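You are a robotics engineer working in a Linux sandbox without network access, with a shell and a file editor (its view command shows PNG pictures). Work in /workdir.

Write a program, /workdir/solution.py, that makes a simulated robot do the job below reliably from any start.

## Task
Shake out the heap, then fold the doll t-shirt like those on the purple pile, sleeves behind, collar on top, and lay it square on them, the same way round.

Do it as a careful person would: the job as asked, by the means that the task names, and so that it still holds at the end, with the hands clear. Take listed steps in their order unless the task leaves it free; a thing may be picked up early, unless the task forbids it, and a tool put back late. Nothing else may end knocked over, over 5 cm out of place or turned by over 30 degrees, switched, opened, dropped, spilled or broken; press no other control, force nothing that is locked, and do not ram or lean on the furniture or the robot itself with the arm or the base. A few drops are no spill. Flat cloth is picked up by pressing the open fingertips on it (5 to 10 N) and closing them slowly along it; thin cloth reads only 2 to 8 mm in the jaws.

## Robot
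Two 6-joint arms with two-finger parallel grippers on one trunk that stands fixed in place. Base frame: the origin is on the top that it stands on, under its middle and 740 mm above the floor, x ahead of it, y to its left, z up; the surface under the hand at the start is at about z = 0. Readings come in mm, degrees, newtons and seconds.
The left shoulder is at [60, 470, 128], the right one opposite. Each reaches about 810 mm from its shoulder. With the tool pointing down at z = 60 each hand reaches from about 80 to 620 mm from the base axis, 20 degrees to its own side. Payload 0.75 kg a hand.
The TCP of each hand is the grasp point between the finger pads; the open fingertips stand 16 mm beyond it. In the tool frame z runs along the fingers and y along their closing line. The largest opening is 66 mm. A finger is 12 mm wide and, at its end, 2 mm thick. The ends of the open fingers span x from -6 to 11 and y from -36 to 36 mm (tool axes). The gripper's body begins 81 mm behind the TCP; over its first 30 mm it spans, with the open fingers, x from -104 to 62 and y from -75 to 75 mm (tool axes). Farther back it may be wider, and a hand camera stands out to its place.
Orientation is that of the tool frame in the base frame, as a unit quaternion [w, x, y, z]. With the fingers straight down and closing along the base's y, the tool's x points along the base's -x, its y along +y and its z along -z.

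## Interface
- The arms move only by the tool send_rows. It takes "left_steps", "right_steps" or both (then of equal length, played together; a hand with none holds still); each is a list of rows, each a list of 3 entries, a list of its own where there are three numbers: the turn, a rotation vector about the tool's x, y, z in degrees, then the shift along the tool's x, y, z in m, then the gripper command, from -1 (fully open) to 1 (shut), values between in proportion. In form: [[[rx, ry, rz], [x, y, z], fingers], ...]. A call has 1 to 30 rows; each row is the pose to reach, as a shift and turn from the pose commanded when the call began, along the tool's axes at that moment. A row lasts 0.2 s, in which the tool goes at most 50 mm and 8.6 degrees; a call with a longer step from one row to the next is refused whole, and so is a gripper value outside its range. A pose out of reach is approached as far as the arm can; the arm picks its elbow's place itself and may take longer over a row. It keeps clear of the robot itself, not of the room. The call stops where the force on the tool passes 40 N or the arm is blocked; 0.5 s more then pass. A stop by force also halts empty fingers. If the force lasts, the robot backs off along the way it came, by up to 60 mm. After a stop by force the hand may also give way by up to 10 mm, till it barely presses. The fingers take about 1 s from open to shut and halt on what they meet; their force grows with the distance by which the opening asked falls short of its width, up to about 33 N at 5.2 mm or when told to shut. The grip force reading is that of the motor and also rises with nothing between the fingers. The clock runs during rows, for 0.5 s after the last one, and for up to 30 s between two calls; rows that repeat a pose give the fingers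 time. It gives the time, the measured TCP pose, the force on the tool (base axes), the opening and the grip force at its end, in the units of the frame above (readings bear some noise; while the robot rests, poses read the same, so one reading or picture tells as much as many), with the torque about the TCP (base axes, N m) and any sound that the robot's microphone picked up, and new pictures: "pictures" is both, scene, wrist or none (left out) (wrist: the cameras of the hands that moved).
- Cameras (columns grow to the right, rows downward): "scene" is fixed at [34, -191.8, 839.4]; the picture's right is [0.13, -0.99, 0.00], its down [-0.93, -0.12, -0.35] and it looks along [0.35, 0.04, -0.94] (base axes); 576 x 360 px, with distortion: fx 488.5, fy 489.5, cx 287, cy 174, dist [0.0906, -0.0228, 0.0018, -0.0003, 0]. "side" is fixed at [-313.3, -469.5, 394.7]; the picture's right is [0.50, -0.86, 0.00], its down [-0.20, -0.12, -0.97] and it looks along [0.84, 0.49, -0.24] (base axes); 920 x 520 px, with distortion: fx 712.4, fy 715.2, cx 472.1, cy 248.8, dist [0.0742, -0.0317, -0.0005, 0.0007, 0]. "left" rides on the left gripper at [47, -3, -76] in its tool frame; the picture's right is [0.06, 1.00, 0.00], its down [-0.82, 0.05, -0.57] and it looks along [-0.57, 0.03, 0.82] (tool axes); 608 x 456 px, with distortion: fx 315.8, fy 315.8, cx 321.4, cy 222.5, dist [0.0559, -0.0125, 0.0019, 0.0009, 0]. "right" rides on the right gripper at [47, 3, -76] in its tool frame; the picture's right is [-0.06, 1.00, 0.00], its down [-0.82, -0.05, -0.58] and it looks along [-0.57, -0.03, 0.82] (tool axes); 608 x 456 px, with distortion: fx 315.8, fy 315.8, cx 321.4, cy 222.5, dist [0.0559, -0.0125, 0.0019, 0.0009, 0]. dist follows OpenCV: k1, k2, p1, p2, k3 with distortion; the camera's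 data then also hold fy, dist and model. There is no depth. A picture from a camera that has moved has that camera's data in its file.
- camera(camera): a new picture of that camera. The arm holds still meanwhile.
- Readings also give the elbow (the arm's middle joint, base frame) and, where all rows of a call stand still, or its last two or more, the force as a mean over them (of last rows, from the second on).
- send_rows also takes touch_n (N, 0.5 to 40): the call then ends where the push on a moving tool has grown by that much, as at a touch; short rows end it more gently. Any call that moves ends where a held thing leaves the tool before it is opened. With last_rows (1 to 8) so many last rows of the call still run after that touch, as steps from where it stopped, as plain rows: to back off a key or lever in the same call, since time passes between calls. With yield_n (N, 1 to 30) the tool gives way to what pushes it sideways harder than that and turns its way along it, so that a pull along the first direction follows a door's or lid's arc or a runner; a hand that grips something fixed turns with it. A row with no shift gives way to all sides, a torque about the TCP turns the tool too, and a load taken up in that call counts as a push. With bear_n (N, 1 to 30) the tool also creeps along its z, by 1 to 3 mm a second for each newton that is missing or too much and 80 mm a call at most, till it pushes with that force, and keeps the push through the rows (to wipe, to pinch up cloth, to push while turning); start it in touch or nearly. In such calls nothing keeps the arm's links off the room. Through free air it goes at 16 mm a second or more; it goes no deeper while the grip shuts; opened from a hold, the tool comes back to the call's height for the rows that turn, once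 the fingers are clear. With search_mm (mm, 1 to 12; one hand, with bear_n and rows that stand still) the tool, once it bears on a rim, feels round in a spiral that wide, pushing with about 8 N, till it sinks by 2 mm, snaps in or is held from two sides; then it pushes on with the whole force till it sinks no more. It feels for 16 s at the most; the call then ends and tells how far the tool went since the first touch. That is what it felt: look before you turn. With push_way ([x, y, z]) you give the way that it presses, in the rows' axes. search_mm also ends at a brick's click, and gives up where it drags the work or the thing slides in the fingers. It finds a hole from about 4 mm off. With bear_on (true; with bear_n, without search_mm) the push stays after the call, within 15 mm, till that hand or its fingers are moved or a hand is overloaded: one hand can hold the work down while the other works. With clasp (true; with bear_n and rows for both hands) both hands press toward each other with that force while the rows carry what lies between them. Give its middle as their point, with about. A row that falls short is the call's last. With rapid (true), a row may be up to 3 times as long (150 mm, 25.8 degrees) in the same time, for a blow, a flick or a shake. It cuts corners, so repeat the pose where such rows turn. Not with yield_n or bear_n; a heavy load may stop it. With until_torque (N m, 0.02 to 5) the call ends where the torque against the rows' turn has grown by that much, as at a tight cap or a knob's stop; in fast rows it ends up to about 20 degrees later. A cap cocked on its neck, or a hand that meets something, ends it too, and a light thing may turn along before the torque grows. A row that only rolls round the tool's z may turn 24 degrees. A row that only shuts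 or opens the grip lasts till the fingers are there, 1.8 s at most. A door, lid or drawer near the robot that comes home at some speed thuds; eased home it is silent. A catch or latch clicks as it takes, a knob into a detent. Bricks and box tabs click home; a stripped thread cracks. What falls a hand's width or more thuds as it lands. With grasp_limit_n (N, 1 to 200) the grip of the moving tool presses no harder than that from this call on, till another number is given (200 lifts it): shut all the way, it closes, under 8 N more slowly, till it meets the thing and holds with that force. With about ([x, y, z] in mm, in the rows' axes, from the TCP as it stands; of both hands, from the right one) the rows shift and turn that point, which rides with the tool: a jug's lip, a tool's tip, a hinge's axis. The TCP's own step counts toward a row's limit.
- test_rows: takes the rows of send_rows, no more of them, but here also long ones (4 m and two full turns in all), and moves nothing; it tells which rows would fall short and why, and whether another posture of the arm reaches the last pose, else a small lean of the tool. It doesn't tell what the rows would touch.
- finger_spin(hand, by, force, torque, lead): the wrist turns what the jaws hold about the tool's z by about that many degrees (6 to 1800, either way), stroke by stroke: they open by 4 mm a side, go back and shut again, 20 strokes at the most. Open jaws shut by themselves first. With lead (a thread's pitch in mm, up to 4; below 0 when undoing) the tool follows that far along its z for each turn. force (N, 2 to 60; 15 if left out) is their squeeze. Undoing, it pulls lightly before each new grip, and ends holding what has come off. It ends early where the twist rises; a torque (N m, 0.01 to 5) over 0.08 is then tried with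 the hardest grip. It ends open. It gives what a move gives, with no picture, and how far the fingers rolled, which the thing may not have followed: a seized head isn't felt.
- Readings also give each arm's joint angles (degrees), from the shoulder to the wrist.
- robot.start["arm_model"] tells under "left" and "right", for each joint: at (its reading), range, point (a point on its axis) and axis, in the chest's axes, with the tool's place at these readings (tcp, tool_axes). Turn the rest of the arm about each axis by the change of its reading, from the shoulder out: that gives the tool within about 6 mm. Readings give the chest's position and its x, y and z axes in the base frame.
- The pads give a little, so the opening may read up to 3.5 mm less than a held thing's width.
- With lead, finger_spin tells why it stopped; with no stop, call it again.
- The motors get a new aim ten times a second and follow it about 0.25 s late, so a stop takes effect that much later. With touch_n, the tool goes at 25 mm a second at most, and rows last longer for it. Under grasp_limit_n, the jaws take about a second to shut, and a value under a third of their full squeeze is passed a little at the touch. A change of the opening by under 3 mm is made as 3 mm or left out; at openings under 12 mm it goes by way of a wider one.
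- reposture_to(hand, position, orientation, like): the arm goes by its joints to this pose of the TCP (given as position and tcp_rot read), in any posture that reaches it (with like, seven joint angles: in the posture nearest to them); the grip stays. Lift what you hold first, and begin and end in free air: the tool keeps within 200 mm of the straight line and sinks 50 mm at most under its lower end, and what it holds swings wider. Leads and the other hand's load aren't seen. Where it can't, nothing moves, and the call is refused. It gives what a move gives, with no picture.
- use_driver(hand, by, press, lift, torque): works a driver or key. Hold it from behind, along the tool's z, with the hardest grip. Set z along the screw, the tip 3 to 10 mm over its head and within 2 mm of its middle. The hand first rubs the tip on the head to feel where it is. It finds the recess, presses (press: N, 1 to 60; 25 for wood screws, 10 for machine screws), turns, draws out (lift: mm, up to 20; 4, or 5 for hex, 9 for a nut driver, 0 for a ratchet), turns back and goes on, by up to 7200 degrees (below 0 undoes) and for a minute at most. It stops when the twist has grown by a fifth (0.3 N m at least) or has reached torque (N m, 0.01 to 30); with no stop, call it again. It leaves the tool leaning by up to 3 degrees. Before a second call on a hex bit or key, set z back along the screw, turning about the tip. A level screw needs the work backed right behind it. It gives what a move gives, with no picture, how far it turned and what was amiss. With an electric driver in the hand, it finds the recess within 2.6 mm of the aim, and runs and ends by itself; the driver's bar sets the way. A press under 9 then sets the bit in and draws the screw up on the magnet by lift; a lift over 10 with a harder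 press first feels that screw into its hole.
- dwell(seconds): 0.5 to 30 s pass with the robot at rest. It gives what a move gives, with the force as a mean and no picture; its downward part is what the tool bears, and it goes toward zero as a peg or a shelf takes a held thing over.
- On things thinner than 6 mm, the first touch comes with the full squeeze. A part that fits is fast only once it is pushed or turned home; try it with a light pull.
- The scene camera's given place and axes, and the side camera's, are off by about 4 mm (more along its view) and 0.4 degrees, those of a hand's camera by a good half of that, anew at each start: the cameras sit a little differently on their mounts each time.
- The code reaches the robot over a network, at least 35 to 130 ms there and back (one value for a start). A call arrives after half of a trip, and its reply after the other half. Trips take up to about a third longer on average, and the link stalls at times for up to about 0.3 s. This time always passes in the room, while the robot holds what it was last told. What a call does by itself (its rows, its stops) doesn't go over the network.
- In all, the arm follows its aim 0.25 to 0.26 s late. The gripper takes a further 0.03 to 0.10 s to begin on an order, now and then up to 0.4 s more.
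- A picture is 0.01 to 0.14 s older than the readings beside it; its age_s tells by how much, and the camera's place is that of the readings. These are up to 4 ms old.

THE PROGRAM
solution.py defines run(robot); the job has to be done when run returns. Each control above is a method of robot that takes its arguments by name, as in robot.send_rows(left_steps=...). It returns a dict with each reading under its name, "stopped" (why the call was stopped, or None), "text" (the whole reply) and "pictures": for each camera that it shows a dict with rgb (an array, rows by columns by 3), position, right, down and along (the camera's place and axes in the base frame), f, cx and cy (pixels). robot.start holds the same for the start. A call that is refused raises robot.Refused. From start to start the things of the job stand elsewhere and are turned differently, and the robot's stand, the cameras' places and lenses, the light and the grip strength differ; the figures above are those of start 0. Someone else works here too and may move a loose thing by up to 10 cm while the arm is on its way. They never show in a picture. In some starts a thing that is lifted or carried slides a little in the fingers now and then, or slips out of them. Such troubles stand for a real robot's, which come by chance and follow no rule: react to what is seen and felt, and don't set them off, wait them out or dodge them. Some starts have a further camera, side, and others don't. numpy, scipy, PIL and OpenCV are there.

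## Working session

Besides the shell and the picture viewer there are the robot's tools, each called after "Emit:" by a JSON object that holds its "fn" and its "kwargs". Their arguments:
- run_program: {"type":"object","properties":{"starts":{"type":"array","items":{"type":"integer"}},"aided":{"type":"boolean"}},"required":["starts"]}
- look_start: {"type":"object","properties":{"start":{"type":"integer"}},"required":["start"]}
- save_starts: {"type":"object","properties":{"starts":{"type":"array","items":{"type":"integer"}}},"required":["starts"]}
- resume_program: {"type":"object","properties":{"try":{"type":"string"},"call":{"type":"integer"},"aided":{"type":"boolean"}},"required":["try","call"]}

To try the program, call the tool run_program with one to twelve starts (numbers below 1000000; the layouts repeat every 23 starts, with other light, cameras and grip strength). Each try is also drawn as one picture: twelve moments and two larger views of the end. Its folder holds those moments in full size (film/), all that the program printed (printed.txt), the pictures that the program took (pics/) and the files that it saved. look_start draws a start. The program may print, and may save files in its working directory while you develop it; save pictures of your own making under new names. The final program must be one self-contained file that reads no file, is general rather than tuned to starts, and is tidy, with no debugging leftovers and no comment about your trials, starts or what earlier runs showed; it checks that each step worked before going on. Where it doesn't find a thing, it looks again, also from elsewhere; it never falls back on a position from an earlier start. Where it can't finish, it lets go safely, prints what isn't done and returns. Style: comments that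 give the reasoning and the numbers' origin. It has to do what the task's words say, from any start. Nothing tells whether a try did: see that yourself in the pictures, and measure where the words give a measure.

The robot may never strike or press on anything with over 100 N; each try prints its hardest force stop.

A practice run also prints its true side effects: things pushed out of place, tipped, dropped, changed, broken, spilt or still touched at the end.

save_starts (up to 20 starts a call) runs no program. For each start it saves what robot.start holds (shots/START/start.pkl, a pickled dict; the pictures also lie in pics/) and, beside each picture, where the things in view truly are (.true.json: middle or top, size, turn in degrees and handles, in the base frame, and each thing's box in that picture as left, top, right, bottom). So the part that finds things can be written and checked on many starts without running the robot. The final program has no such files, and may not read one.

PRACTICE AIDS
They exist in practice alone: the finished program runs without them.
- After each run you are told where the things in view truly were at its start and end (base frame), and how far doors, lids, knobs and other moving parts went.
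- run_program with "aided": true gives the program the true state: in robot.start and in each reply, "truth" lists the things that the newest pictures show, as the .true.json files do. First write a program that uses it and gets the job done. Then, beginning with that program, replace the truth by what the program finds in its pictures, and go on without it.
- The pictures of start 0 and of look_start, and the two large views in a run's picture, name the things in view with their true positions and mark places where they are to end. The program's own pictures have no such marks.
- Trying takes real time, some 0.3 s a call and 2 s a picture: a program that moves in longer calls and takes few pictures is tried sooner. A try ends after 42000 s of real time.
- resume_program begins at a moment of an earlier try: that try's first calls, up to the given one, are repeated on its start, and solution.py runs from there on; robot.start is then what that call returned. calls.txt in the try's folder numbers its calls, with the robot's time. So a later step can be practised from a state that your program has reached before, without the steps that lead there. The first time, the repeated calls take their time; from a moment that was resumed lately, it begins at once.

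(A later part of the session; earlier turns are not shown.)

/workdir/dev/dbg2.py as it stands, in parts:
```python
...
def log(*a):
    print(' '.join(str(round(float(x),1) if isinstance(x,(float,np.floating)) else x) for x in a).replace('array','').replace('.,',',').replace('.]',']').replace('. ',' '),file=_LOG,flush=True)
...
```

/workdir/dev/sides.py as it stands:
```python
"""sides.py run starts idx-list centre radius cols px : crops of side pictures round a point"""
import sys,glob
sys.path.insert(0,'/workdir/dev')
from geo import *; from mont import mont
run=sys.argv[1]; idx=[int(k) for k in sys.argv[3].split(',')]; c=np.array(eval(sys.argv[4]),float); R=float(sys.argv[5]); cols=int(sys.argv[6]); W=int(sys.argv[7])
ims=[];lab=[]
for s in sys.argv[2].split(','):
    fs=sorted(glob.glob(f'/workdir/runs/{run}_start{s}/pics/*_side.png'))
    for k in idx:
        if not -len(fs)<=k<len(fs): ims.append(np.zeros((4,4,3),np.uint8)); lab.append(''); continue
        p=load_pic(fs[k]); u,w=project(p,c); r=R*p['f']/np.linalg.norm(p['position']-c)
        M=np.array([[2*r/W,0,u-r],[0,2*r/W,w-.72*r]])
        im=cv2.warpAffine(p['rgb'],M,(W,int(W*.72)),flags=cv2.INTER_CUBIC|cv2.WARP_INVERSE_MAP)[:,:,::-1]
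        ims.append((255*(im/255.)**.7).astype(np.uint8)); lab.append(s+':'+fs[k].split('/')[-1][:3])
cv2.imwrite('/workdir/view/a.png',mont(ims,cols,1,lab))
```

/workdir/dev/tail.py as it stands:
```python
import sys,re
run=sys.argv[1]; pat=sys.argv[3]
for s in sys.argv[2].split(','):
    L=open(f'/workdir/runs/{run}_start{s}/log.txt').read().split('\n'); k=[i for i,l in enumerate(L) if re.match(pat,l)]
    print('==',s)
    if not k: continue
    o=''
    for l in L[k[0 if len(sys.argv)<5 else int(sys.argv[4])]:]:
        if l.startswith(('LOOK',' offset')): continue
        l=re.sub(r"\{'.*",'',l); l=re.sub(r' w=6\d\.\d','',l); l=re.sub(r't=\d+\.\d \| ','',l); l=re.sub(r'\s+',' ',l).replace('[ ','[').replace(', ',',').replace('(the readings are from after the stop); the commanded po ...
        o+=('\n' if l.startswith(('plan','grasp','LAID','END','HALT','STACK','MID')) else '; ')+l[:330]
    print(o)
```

View /workdir/view/a.png

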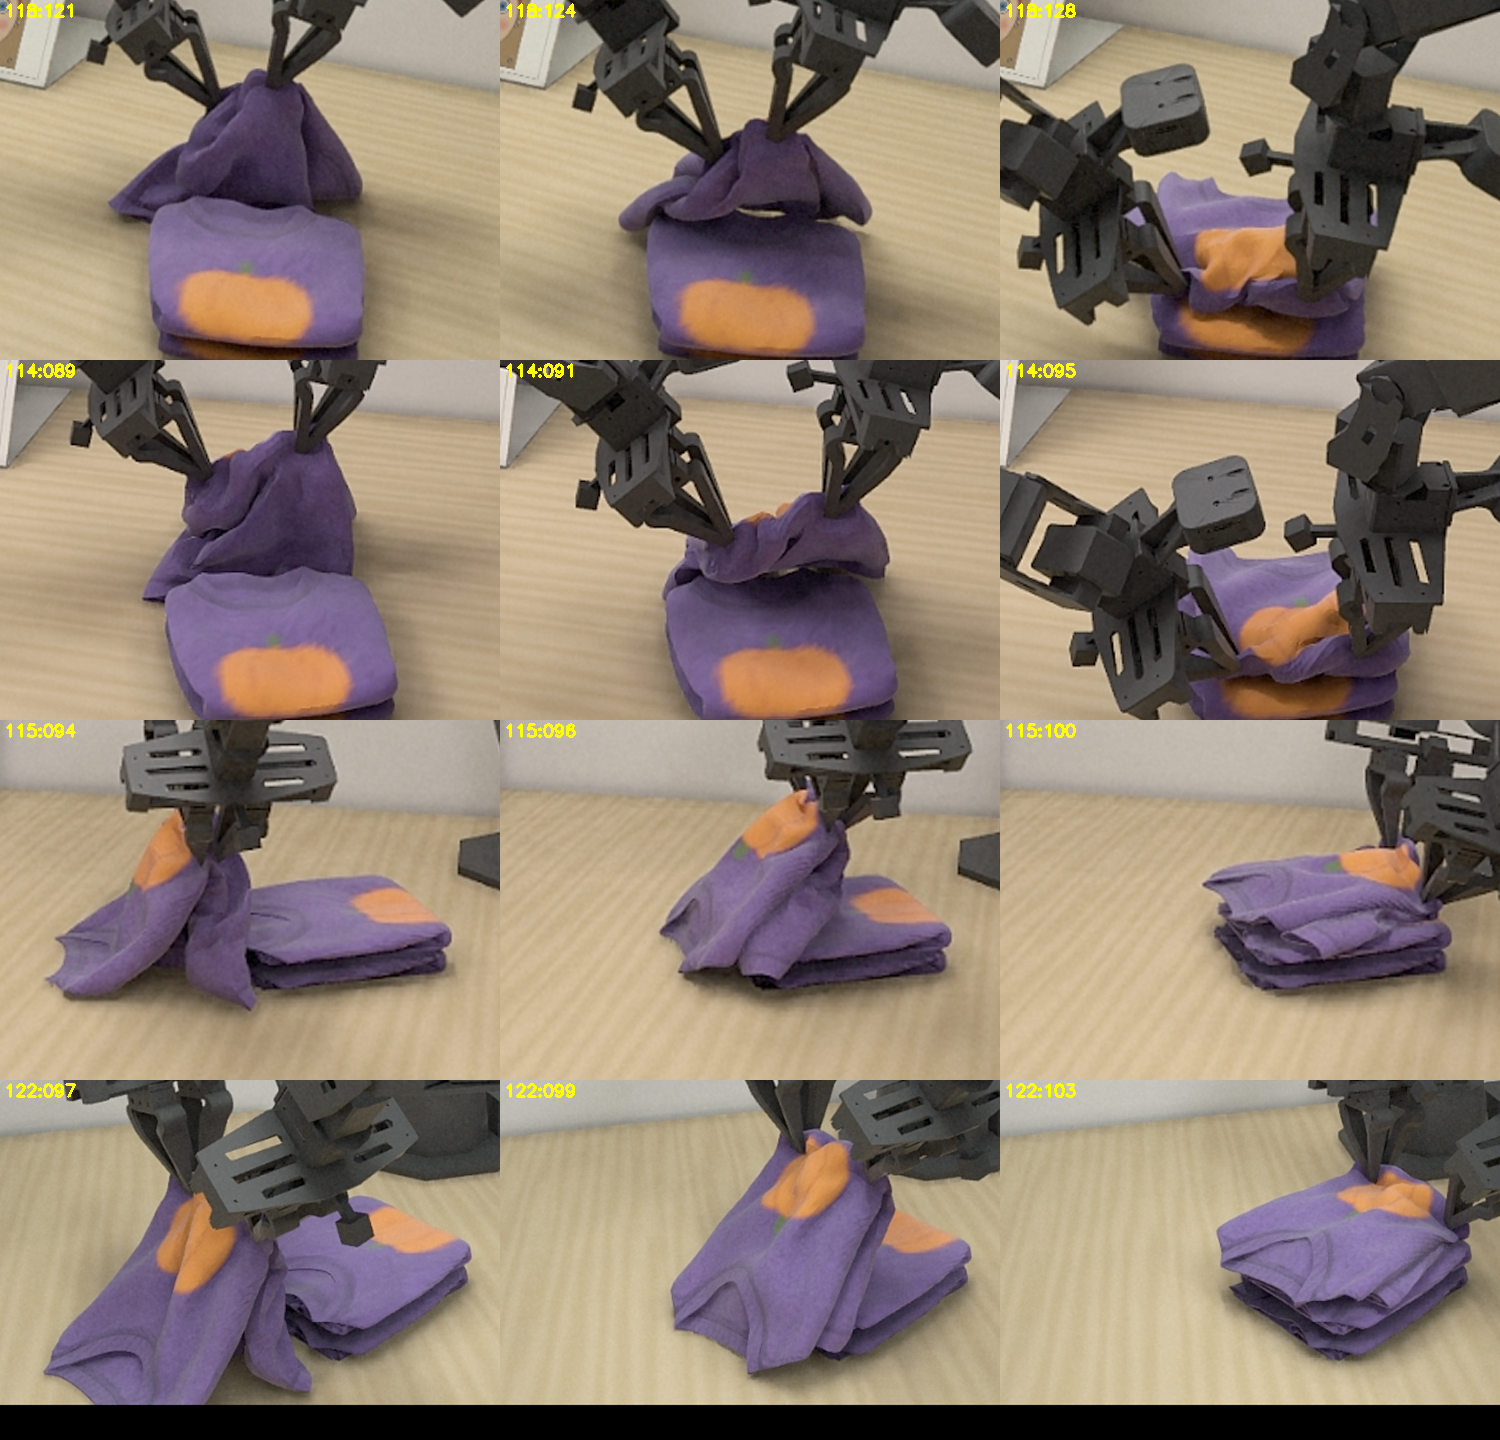

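```bash
cd /workdir; python3 dev/tail.py 032 116,118,125,103 STACK | cut -c1-420
```

```text
== 116

STACK [[-91,54],[-97,9],[-92,-23],[-98,-44],[-88,-50],[-83,-63],[26,-90],[48,-91],[66,-83],[77,-62],[74,-50],[76,-5],[83,26],[77,37],[79,53],[50,87],[-71,66],[-91,54]]
LAID
plan 851.8 [(3,97,29),(3,234,-66)]; down r [147 -78 14] e=[-14 24 -2]; z 7.0; z 11.6; tilt 25.0 flip 0.0 to [299 -268] 52.4; PILE [284 -241] 44.0 2.8 1.0; true rel [([-13,-2,2])]
plan 640.3 [(3,49,3),(3,220,-66)]; down r [174 -141 11] e=[-14 23 -5]; z 7.0; tilt 25.0 flip 180.0 to [322 -272] 47.7; PILE [300 -253] 46.0 2.8 1.0; true rel [([-13,-3,3]),([1,-2,-3])]
plan 610.9 [(3,29,2),(3,220,-66)]; down r [188 -157 12] e=[-13 23 -4]; z 7.1; tilt 25.0 flip 180.0 to [324 -272] 48.2; PILE [301 -254] 47.0 2.8 1.0; true rel [([-13,-2,2]),([0,-1,-4])]
plan 605.3 [(3,29,2),(3,224,-67)]; down r [186 -158 14] e=[-14 24 -2]; z 6.2; tilt 25.0 flip 180.0 to [325 -272] 49.2; PILE [303 -256] 46.0 2.9 1.0; true rel [([-12,-1,5]),([1,-0,-1])]
plan 612.9 [(3,25,1),(3,220,-66)]; down r [191 -159 15] e=[-13 23 -1]; z 3.6; tilt 25.0 flip 180.0 to [322 -272] 47.9; PILE [303 -256] 46.0 2.9 1.0; true rel [([-12,-1,5]),([1,-0,-1])]
plan 612.9 [(3,25,1),(3,220,-66)]; down r [188 -160 15] e=[-16 22 -1]; z 5.9; tilt 25.0 flip 180.0 to [322 -272] 47.9; PILE [303 -256] 46.0 2.9 1.0; true rel [([-12,-1,5]),([1,-0,-1])]
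plan 612.9 [(3,25,1),(3,220,-66)]; down r [191 -159 16] e=[-13 23 0]; z 4.0; tilt 25.0 flip 180.0 to [322 -272] 47.9; PILE [302 -255] 47.0 2.9 1.0; true rel [([-13,-2,4]),([-0,-1,-2])]
plan 602.9 [(3,35,0),(3,217,-65)]; down r [191 -154 15] e=[-14 25 -1]; z 3.7; tilt 25.0 flip 180.0 to [330 -276] 47.0; PILE [306 -259] 45.0 2.8 1.0; true rel [([-12,-2,4]),([1,-1,-2])]
HALT the pile could not be pushed into place; 
== 118

STACK [[-85,61],[-91,21],[-85,-18],[-91,-41],[-86,-51],[-61,-62],[7,-78],[49,-79],[62,-73],[79,-41],[77,39],[84,53],[60,94],[37,112],[-22,78],[-70,69],[-85,61]]
LAID
plan 515.8 [(3,144,-19),(3,115,8)]; down r [197 -35 15] e=[-10 24 -1]; z 6.0; z 9.5; tilt 25.0 flip 180.0 to [284 -314] -0.7; PILE [256 -279] -8.0 3.0 1.0; true rel [([-6,-9,3]),([12,-8,2])]
plan 497.5 [(3,82,24),(3,74,-4)]; down r [232 -133 15] e=[-11 23 -1]; z 7.7; z 10.6; tilt 25.0 flip 180.0 to [269 -360] 16.8; PILE [266 -321] 7.0 2.7 1.0; true rel [([-9,-10,4]),([10,-1,4])]
plan 273.1 [(3,112,5)]; down r [225 -177 17] e=[-12 24 1]; z 6.2; z 12.9; tilt 25.0 flip 180.0 to [295 -429] 12.2; PILE [279 -393] 2.0 3.1 1.0; true rel [([-6,-11,3]),([13,0,4])]
plan 263.2 [(3,38,6)]; down r [242 -248 16] e=[-11 24 0]; z 8.7; tilt 25.0 flip 180.0 to [289 -430] 8.0; PILE [280 -395] 1.0 3.1 1.0; true rel [([-8,-10,4]),([12,2,5])]
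plan 264.0 [(3,35,7)]; down r [244 -249 17] e=[-11 25 1]; z 9.6; tilt 25.0 flip 180.0 to [289 -430] 8.0; PILE [279 -394] 2.0 3.1 1.0; true rel [([-5,-11,3]),([14,1,4])]
plan 264.4 [(3,36,6)]; down r [242 -249 16] e=[-11 24 0]; z 9.4; tilt 25.0 flip 180.0 to [289 -430] 8.0; PILE [280 -395] 1.0 3.0 1.0; true rel [([-7,-10,4]),([13,2,5])]
plan 263.8 [(3,35,7)]; down r [244 -248 15] e=[-11 26 -1]; z 8.3; tilt 25.0 flip 180.0 to [289 -430] 8.0; PILE [279 -394] 2.0 3.1 1.0; true rel [([-5,-11,3]),([14,1,4])]
plan 264.3 [(3,36,6)]; down r [242 -248 16] e=[-12 25 0]; z 9.2; tilt 25.0 flip 180.0 to [289 -430] 8.0; PILE [279 -394] 2.0 3.1 1.0; true rel [([-5,-11,3]),([14,1,4])]
HALT the pile could not be pushed into place; 
== 125

STACK [[-82,69],[-92,40],[-96,-13],[-81,-76],[-72,-81],[20,-97],[48,-97],[67,-88],[88,-58],[83,-39],[83,-7],[97,26],[77,63],[49,78],[-4,82],[-69,75],[-82,69]]
LAID
plan 695.4 [(3,97,22),(3,246,-72)]; down r [139 -100 15] e=[-6 6 -1]; z 5.4; z 13.3; tilt 25.0 flip 0.0 to [297 -259] 53.0; PILE [298 -245] 68.0 3.6 1.0; true rel [([-13,5,-4])]
plan 649.2 [(1,41,-3),(3,305,-88)]; down r [402 -299 15] e=[-3 6 -1]; z 6.6; tilt 25.0 flip -180.0 to [262 -225] 64.9; PILE [251 -237] 77.0 3.0 1.0
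plan 678.0 [(1,29,-2),(3,328,-94)]; down r [362 -274 17] e=[-4 6 1]; z 6.3; tilt 25.0 flip -180.0 to [223 -228] 74.8; PILE [212 -236] 88.0 3.3 1.0
plan 704.3 [(1,25,0),(3,360,-107)]; down r [331 -245 15] e=[-3 6 -1]; z 6.2; tilt 25.0 flip -180.0 to [187 -233] 88.0; PILE [179 -245] 97.0 3.7 1.0
plan 757.6 [(1,25,0),(3,388,-116)]; down r [299 -236 15] e=[-3 5 -1]; z 6.8; tilt 25.0 flip -180.0 to [154 -246] 97.0; PILE [148 -255] 105.0 4.7 1.0
plan 1307.0 [(1,41,-12),(3,510,-67),(2,162,-48)]; down r [269 -248 16] e=[-4 6 0]; z 7.0; z 10.3; tilt 25.0 flip -180.0 to [107 -258] 92.4; PILE [104 -259] 101.0 4.7 0.7
plan 1079.7 [(3,49,-3),(3,388,-117)]; STRAIN right 8.3 [167 -371 222] 9.8 [-4 -30]; down r [-14 -279 12] e=[-3 7 -4]; z 12.6; tilt 25.0 flip 0.0 to [152 -247] 97.3; PILE [164 -238] 101.0 6.1 1.0
plan 744.8 [(3,412,-125)]; down r [36 -248 14] e=[-3 5 -2]; TEXT stopped in row 5 (right hand): the force on the tool passed its limit at 40 N; tilt 25.0 flip 180.0 to [390 -485] -24.0; PILE [197 -234] 84.0 6.1 1.0
HALT the pile could not be pushed into place; 
== 103

STACK [[-83,49],[-86,-19],[-76,-69],[-67,-74],[-14,-73],[17,-82],[48,-84],[55,-81],[58,-67],[91,-58],[99,-49],[103,-30],[95,-23],[82,25],[86,55],[75,61],[53,88],[-67,65],[-77,60],[-83,49]]
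LAID
plan 759.6 [(3,115,26),(3,231,-69)]; down r [127 -93 12] e=[-5 9 -4]; z 6.5; z 15.0; tilt 25.0 flip 0.0 to [296 -266] 56.1; PILE [297 -250] 62.0 4.2 1.0; true rel [([-7,1,0])]
plan 537.6 [(3,261,-79)]; down r [187 -173 13] e=[-5 10 -3]; z 14.4; z 15.0; z 14.9; z 14.9; z 15.4; tilt 25.0 flip 180.0 to [407 -465] -17.8; PILE [400 -447] 9.0 5.9 1.0; true rel [([-1,-1,-1]),([11,106,2])]
plan 479.9 [(1,54,-10),(3,69,-20)]; down r [391 -552 12] e=[-5 11 -4]; z 9.2; tilt -5.0 flip 0.0 to [402 -392] -1.1; PILE [388 -376] 5.0 4.4 1.0; true rel [([-3,-5,1]),([12,60,2])]
plan 299.0 [(3,82,-22)]; down r [379 -242 15] e=[-5 9 -1]; z 15.6; z 15.7; tilt 25.0 flip 180.0 to [388 -458] -17.8; PILE [404 -441] 0.0 4.4 1.0; true rel [([-2,-4,1]),([11,56,3])]
plan 438.6 [(1,41,-6),(3,63,-15)]; down r [378 -545 13] e=[-6 12 -3]; z 9.1; tilt -2.0 flip 0.0 to [410 -400] -6.3; ROOM right 1.4 [381 -494 16] 78.7 [5 25]; ROOM right 1.4 [381 -494 124] 78.7 [5 25]; PILE [400 -381] -2.0 4.0 1.0; true rel [([-2,-6,2]),([15,9,4])]
plan 247.7 [(3,79,-15)]; down r [401 -248 14] e=[-5 9 -2]; z 4.4; z 12.0; tilt 25.0 flip 180.0 to [394 -460] -17.8; PILE [398 -449] -13.0 4.1 1.0; true rel [([-1,-4,2]),([15,1,4])]; BROUGHT 1.4 [-1 12 9] 286.2
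END pile [396 -453] -11.0 lower [([16,5,2])] corners [[-80,-70,54],[99,-56,49],[63,90,45],[-83,56,61]] oc [[58,43,49],[61,-44,46],[41,22,47],[33,-20,51]] neck [[92,8,40]] centre [[-5,-2,54]] top 81.0; 
```

View /workdir/view/c.png

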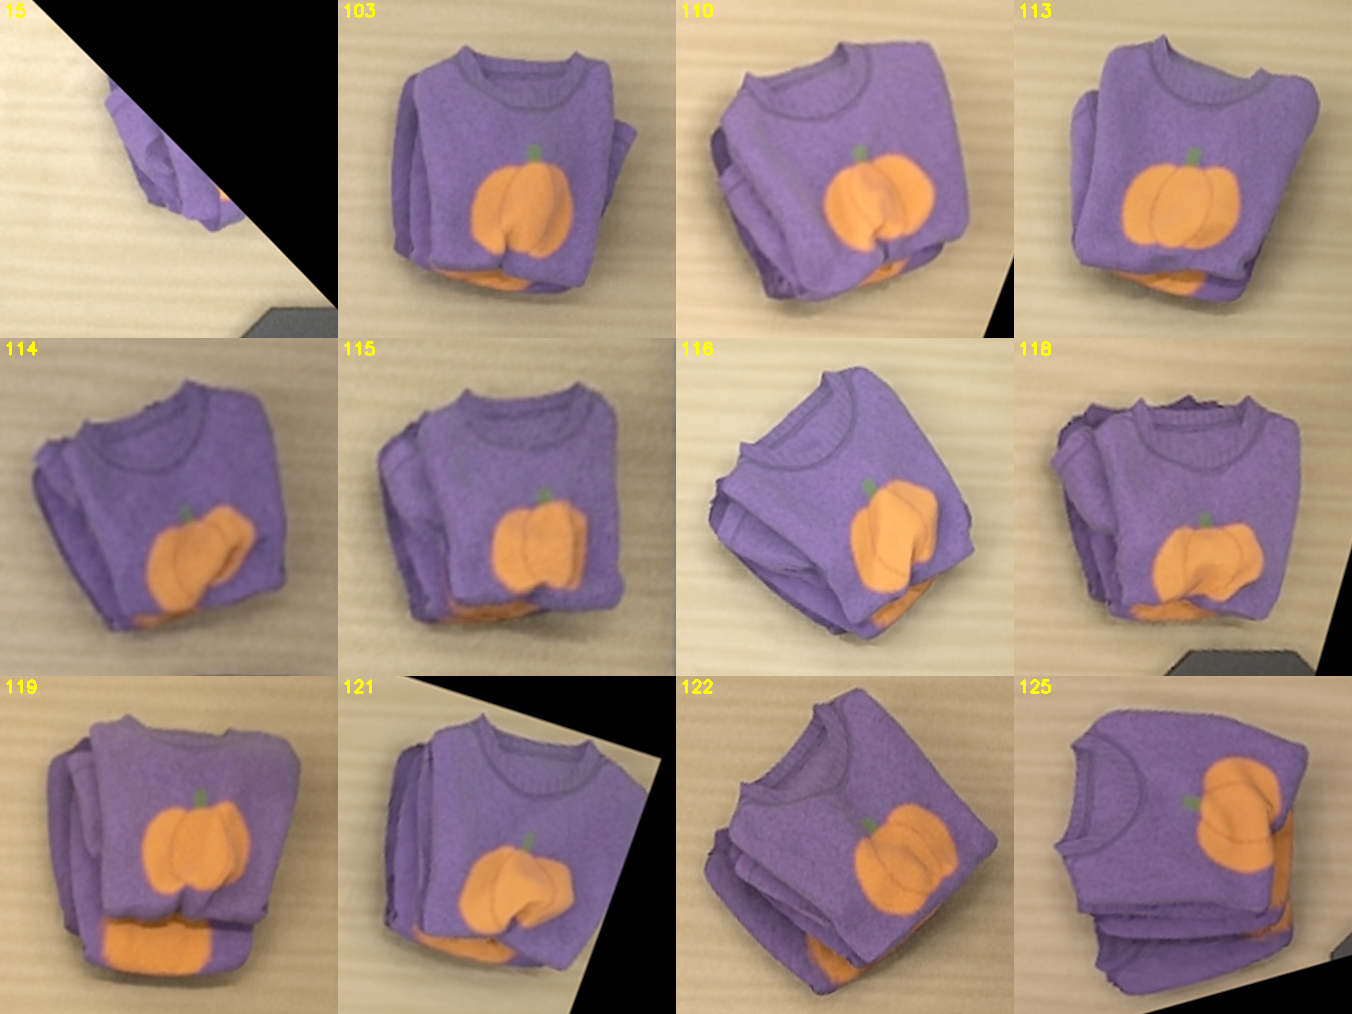

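```bash
cd /workdir && for s in 15 103 110 113 114 115 116 118 119 121 122 125; do echo -n "$s: "; awk '/^BROUGHT/{f++} f==1&&/^(pinch| band|dragged| grasp)/' runs/032_start$s/log.txt | sed -E "s/ +/ /g; s/\[ /[/g; s/, /,/g; s/t=[0-9.]+ \| //" | tr '\n' ';' | cut -c1-420; echo; done; head -5 runs/032_start118/calls.txt; sed -n 100,125p runs/032_start118/calls.txt | cut -c1-150; cat dev/dry.py; cat dev/fake.py | head -120
```

```text
15:  grasp [('left',([467,-55]),-63,([16,-31])),('right',([496,-135]),-63,([-12,22]))];pinch l [469 -73 17] e=[-1 -10 7] w=6.5 | r [486 -102 6] e=[-4 10 7] w=6.5; band -88.2 56.7 grips [-5 33] [-7 -35];dragged l [153 -217 56] e=[24 -2 -6] w=5.6 | r [157 -249 61] e=[-6 14 -1] w=6.2;

103:  grasp [('left',([474,-38]),-65,([15,-32])),('right',([510,-115]),-65,([-11,23]))];pinch l [474 -59 8] e=[6 -16 7] w=6.6 | r [508 -114 13] e=[-1 8 7] w=6.8; band -77.4 63.1 grips [1 25] [6 -43];dragged l [142 -210 54] e=[19 -12 -8] w=6.1 | r [172 -265 58] e=[-4 12 -4] w=6.6;

110:  grasp [('left',([464,-38]),-66,([14,-32])),('right',([507,-133]),-66,([-6,14]))];pinch l [471 -38 2] e=[5 -11 7] w=6.2 | r [523 -123 6] e=[-2 11 7] w=5.9; band -84.7 74.7 grips [-0 36] [7 -48];dragged l [148 -180 49] e=[19 -6 -13] w=4.6 | r [194 -268 60] e=[-4 15 -2] w=5.3;

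113:  grasp [('left',([466,-46]),-64,([17,-36])),('right',([504,-125]),-64,([-6,14]))];pinch l [458 -56 17] e=[-3 -13 7] w=3.5 | r [506 -118 6] e=[-2 11 7] w=6.2;pinch l [452 -53 17] e=[-2 -16 7] w=7.8; band -71.9 71.0 grips [-10 39] [3 -41];dragged l [138 -208 54] e=[11 -10 -8] w=7.4 | r [188 -276 58] e=[-5 13 -4] w=3.7;

114:  grasp [('left',([472,-26]),-64,([18,-36])),('right',([511,-106]),-64,([-7,13]))];pinch l [475 -33 6] e=[9 -13 7] w=7.0 | r [503 -101 4] e=[-1 10 7] w=4.6;pinch r [507 -113 4] e=[-3 11 7] w=8.4; band -71.4 72.7 grips [1 30] [5 -49];dragged l [180 -174 53] e=[33 -7 -9] w=7.3 | r [189 -264 61] e=[-5 12 -1] w=8.1;

115:  grasp [('left',([469,-37]),-63,([18,-36])),('right',([510,-119]),-63,([-7,13]))];pinch l [478 -38 5] e=[9 -9 7] w=7.0 | r [512 -114 6] e=[-6 6 7] w=4.8;pinch r [514 -117 6] e=[-9 11 7] w=7.4; band -75.2 71.6 grips [4 32] [2 -48];dragged l [191 -198 49] e=[20 -5 -13] w=7.2 | r [214 -281 59] e=[-8 10 -3] w=7.2;

116:  grasp [('left',([468,-34]),-63,([18,-36])),('right',([509,-115]),-63,([-7,13]))];pinch l [473 -43 9] e=[9 -12 7] w=4.8 | r [508 -110 0] e=[-5 12 7] w=3.7;pinch l [476 -39 9] e=[13 -18 7] w=6.5 | r [508 -111 0] e=[-10 22 7] w=6.8; band -75.2 70.7 grips [6 36] [3 -40];dragged l [170 -191 58] e=[32 -15 -4] w=6.4 | r [185 -269 56] e=[-14 26 -6] w=6.8;

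118:  grasp [('left',([465,-29]),-65,([17,-36])),('right',([504,-111]),-65,([-6,14]))];pinch l [470 -37 2] e=[6 -13 7] w=4.9 | r [504 -116 -2] e=[-2 8 7] w=3.5;pinch l [471 -36 2] e=[11 -24 7] w=6.6 | r [503 -116 -1] e=[-9 23 7] w=7.3; band -73.4 72.4 grips [5 33] [5 -38];dragged l [180 -165 56] e=[27 -23 -6] w=4.2 | r [198 -253 59] e=[-12 25 -3] w=7.0;

119:  grasp [('left',([466,-43]),-65,([17,-36])),('right',([503,-125]),-65,([-6,14]))];pinch l [473 -46 8] e=[4 -11 7] w=7.7 | r [507 -119 6] e=[-4 8 7] w=5.6; band -70.1 74.9 grips [0 34] [3 -41];dragged l [192 -179 51] e=[12 -7 -11] w=7.9 | r [218 -255 58] e=[-7 11 -4] w=4.7;

121:  grasp [('left',([477,-36]),-64,([17,-36])),('right',([519,-123]),-64,([-4,9]))];pinch l [479 -39 5] e=[10 -10 7] w=6.2 | r [514 -111 5] e=[-5 7 7] w=6.5; band -80.5 70.8 grips [1 34] [4 -43];dragged l [170 -196 53] e=[39 -5 -9] w=5.0 | r [184 -272 57] e=[-8 10 -5] w=6.2;

122:  grasp [('left',([466,-29]),-66,([17,-36])),('right',([504,-113]),-66,([-4,9]))];pinch l [470 -34 5] e=[6 -14 7] w=7.0 | r [504 -111 4] e=[-2 8 7] w=5.1;pinch r [505 -117 4] e=[-5 12 7] w=7.0; band -70.2 76.9 grips [2 33] [4 -48];dragged l [161 -177 46] e=[13 -10 -16] w=7.0 | r [193 -262 61] e=[-5 13 -1] w=6.6;

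125:  grasp [('left',([466,-25]),-65,([17,-36])),('right',([508,-114]),-65,([-2,5]))];pinch l [474 -29 7] e=[3 -7 7] w=6.2 | r [507 -109 6] e=[-1 4 7] w=4.3;pinch r [508 -113 6] e=[-4 8 7] w=6.8; band -76.7 77.2 grips [4 39] [3 -51];dragged l [158 -194 57] e=[20 -3 -5] w=5.3 | r [193 -278 60] e=[-4 8 -2] w=6.5;

1 2.2 s send_rows
2 2.3 s camera
3 4.5 s send_rows
4 4.5 s camera
5 8.0 s send_rows
100 202.6 s send_rows
101 202.6 s camera
102 202.7 s camera
103 204.6 s send_rows
104 205.8 s send_rows
105 205.8 s camera
106 207.9 s send_rows
107 211.6 s send_rows
108 211.6 s camera
109 211.7 s camera
110 216.3 s send_rows
111 217.7 s send_rows
112 219.4 s send_rows
113 220.8 s send_rows
114 222.4 s send_rows
115 226.2 s send_rows
116 226.2 s camera
117 230.7 s send_rows
118 232.1 s send_rows
119 233.8 s send_rows
120 235.2 s send_rows
121 236.8 s send_rows
122 241.3 s send_rows
123 241.3 s camera
124 246.0 s send_rows
125 247.4 s send_rows
"""dry.py n...: kinematic dry run of main.py with stubbed perception"""
import sys,time,io; sys.path.insert(0,'/workdir/dev')
from fake import *
F=S['Frame']; G=S['GRID']; real=dict(S)
def go(n,seed=0):
    S.update(real); rng=np.random.default_rng(n+1000*seed); buf=io.StringIO(); S['_LOG']=buf
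    P=S['PILES'][n%23]; W=dict(pile=F(P[:2],P[2]),stage='heap',f=F((345+rng.normal(0,6),98+rng.normal(0,6)),75+rng.normal(0,3)),L=338)
    def poly():
        st=W['stage']
        if st in('pleat','flat'): return [(a if a>-200 else -W['L'],b) for a,b in FULL]
        strip=[(-9,18),(0,41),(-22,78),(-338,75)]
        return S['mirrored'](half if st=='x' else strip)+(half if st=='one' else strip)
    class V:
        def __init__(s,mask,h):
            s.cloth=s.purple=mask; s.wood=~mask; s.known=s.inside=np.ones_like(mask); s.orange=mask&False; s.height=h; s.camera=np.array([34,-190,840.])
    def see_shirt(arms,pile,height,spots=(),**k):
        if W['stage']=='heap':
            S['park'](arms); v=S['View'](arms.picture('scene'),3.,hidden=S['footprint'](pile,20.)); return S['Sight'](v,S['purple_things'](v)[0])
        S['park'](arms); m=shape(W['f'],poly()); return S['Sight'](V(m,height),m)
    def after(name,fn):
        def w(*a,**k):
            r=real[name](*a,**k); fn(r,*a); return r
        S[name]=w
    after('shake_out',lambda *a:W.update(stage='pleat',L=240))
    after('smooth',lambda *a:W.update(stage='flat',L=334))
    after('tuck',lambda r,arms,sight,shirt,side,*a:W.update(stage='one' if side<0 else 'two'))
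    def slid(r,arms,rows):
        if W['stage']=='two': R=S['RUNWAY']; W['f']=F(R.origin+rng.normal(0,6,2),R.angle+rng.normal(0,2))
    after('press_and_slide',slid)
    def pushed(r,*a): W['pile']=F(r.origin+rng.normal(0,4,2),r.angle+rng.normal(0,2.5))
    after('push',pushed)
    def see_pile(arms,look,guess=None,hidden=None):
        S['park'](arms,aloft=True); return W['pile']
    S.update(learn_look=lambda arms,pile:(S['park'](arms,aloft=True),S['PILE']._replace(face=60.))[1],see_shirt=see_shirt,see_pile=see_pile,offset_between=lambda *a:(rng.normal(0,4,2),1.0))
    r=Fake(n); t=time.process_time(); S['run'](r)
    return r.t,time.process_time()-t,buf.getvalue()
if __name__=='__main__':
    for n in map(int,sys.argv[2:]):
        t,c,L=go(n); print('==',n,round(t),'s cpu',round(c))
        print(L if sys.argv[1]=='v' else '\n'.join(l for l in L.split('\n') if any(k in l for k in('NEAR','ROOM','STRAIN','ROLL','HALT','BROUGHT',' roll','plan'))))
"""Kinematic dry run with synthetic pictures: checks code paths, reach and clearances."""
import sys,pickle,os,time,numpy as np,cv2
from scipy.spatial.transform import Rotation as Rot
os.chdir('/tmp'); src=open('/workdir/solution.py').read(); S={}; exec(compile(src,'solution.py','exec'),S)
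class Fake:
    class Refused(Exception): pass
    def __init__(s,n):
        s.start=pickle.load(open(f'/workdir/shots/{n}/start.pkl','rb')); s.r={k:v for k,v in s.start.items() if k!='truth'}; s.t=0
    def send_rows(s,**k):
        for h in ('left','right'):
            rows=k.get(h+'_steps')
            if not rows: continue
            assert len(rows)<=30
            w,x,y,z=s.r[h+'_tcp_rot']; R=Rot.from_quat([x,y,z,w]); p=np.array(s.r[h+'_position']); lp,lR=p,R; m=3 if k.get('rapid') else 1
            for rv,d,g in rows:
                q=p+R.apply(np.array(d)*1000); Q=R*Rot.from_rotvec(np.radians(rv))
                assert np.linalg.norm(q-lp)<=50*m and np.degrees((lR.inv()*Q).magnitude())<=8.6*m,(h,np.linalg.norm(q-lp),np.degrees((lR.inv()*Q).magnitude()))
                lp,lR=q,Q
            if 'bear_n' in k: lp=lp-[0,0,7]
            x,y,z,w=lR.as_quat(); s.r[h+'_position']=lp.tolist(); s.r[h+'_tcp_rot']=[w,x,y,z]; s.r[h+'_grip_width']=max(3,33*(1-g)); n=len(rows)
        s.t+=.2*n+.6
        return dict(s.r,stopped=None,text='',time=s.t)
    def camera(s,camera): return dict(s.r,time=s.t,pictures={camera:s.start['pictures'].get(camera)})
def shape(frame,pts):
    m=np.zeros(S['GRID'].shape[:2],np.uint8); P=(frame.place(pts)-S['ORIGIN'])/S['CELL']
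    cv2.fillPoly(m,[P[:,::-1].round().astype(np.int32)],1); return m>0
half=[(-9,18),(0,41),(-33,105),(-75,203),(-146,176),(-135,128),(-338,128)]
FULL=S['mirrored'](half)+half
```

```bash
cd /workdir && cat dev/mk.py; for s in 118 114 115 122 116 119 110; do t=$(grep -m1 ^BROUGHT runs/032_start$s/log.txt | awk '{print $NF}'); echo -n "$s $t: "; awk -v t=$t '$2>t-2.6 && $2<t+0.3 {printf "%s; ",$0}' runs/032_start$s/calls.txt; echo -n " | laid: "; python3 - <<E
import re
L=open('runs/032_start$s/log.txt').read()
print(re.search(r'dragged t=(\S+)',L).group(1))
E
done; python3 - <<'E'
import json
p=json.load(open('/workdir/shots/118/pics/000_side.json')); print(p['position'])
import pickle; s=pickle.load(open('/workdir/shots/118/start.pkl','rb')); print([k for k in s])
E
```

```text
import sys,re,ast
s=open('/workdir/dev/main.py').read()
if sys.argv[1]=='dev': s=s.replace('#DEBUG\n',open('/workdir/dev/dbg2.py').read())
else: s=''.join(l for l in s.replace('\n#DEBUG\n','').splitlines(True) if not re.match(r'\s*(log|rep|snap|audit|note|truths)\(',l))
ast.parse(s); open('/workdir/solution.py','w').write(s); print(len(s.splitlines()),'lines')
118 181.0: 87 181.0 s send_rows; 88 181.0 s camera;  | laid: 205.8
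114 139.5: 57 139.5 s send_rows; 58 139.6 s camera;  | laid: 165.9
115 141.4: 64 141.4 s send_rows; 65 141.5 s camera;  | laid: 166.1
122 151.2: 64 151.2 s send_rows; 65 151.3 s camera;  | laid: 180.6
116 148.4: 67 148.4 s send_rows; 68 148.5 s camera;  | laid: 178.7
119 154.1: 65 154.1 s send_rows; 66 154.2 s camera;  | laid: 172.0
110 148.2: 68 148.2 s send_rows; 69 148.2 s camera;  | laid: 166.6
[-430.1, -405.1, 509.6]
['stopped', 'text', 'time', 'left_position', 'left_tcp_rot', 'left_contact_force', 'left_wrist_torque', 'left_grip_width', 'left_grasp_force', 'left_joint angles', 'left_elbow', 'right_position', 'right_tcp_rot', 'right_contact_force', 'right_wrist_torque', 'right_grip_width', 'right_grasp_force', 'right_joint angles', 'right_elbow', 'chest position', 'chest axes', 'pictures', 'arm_model']
```

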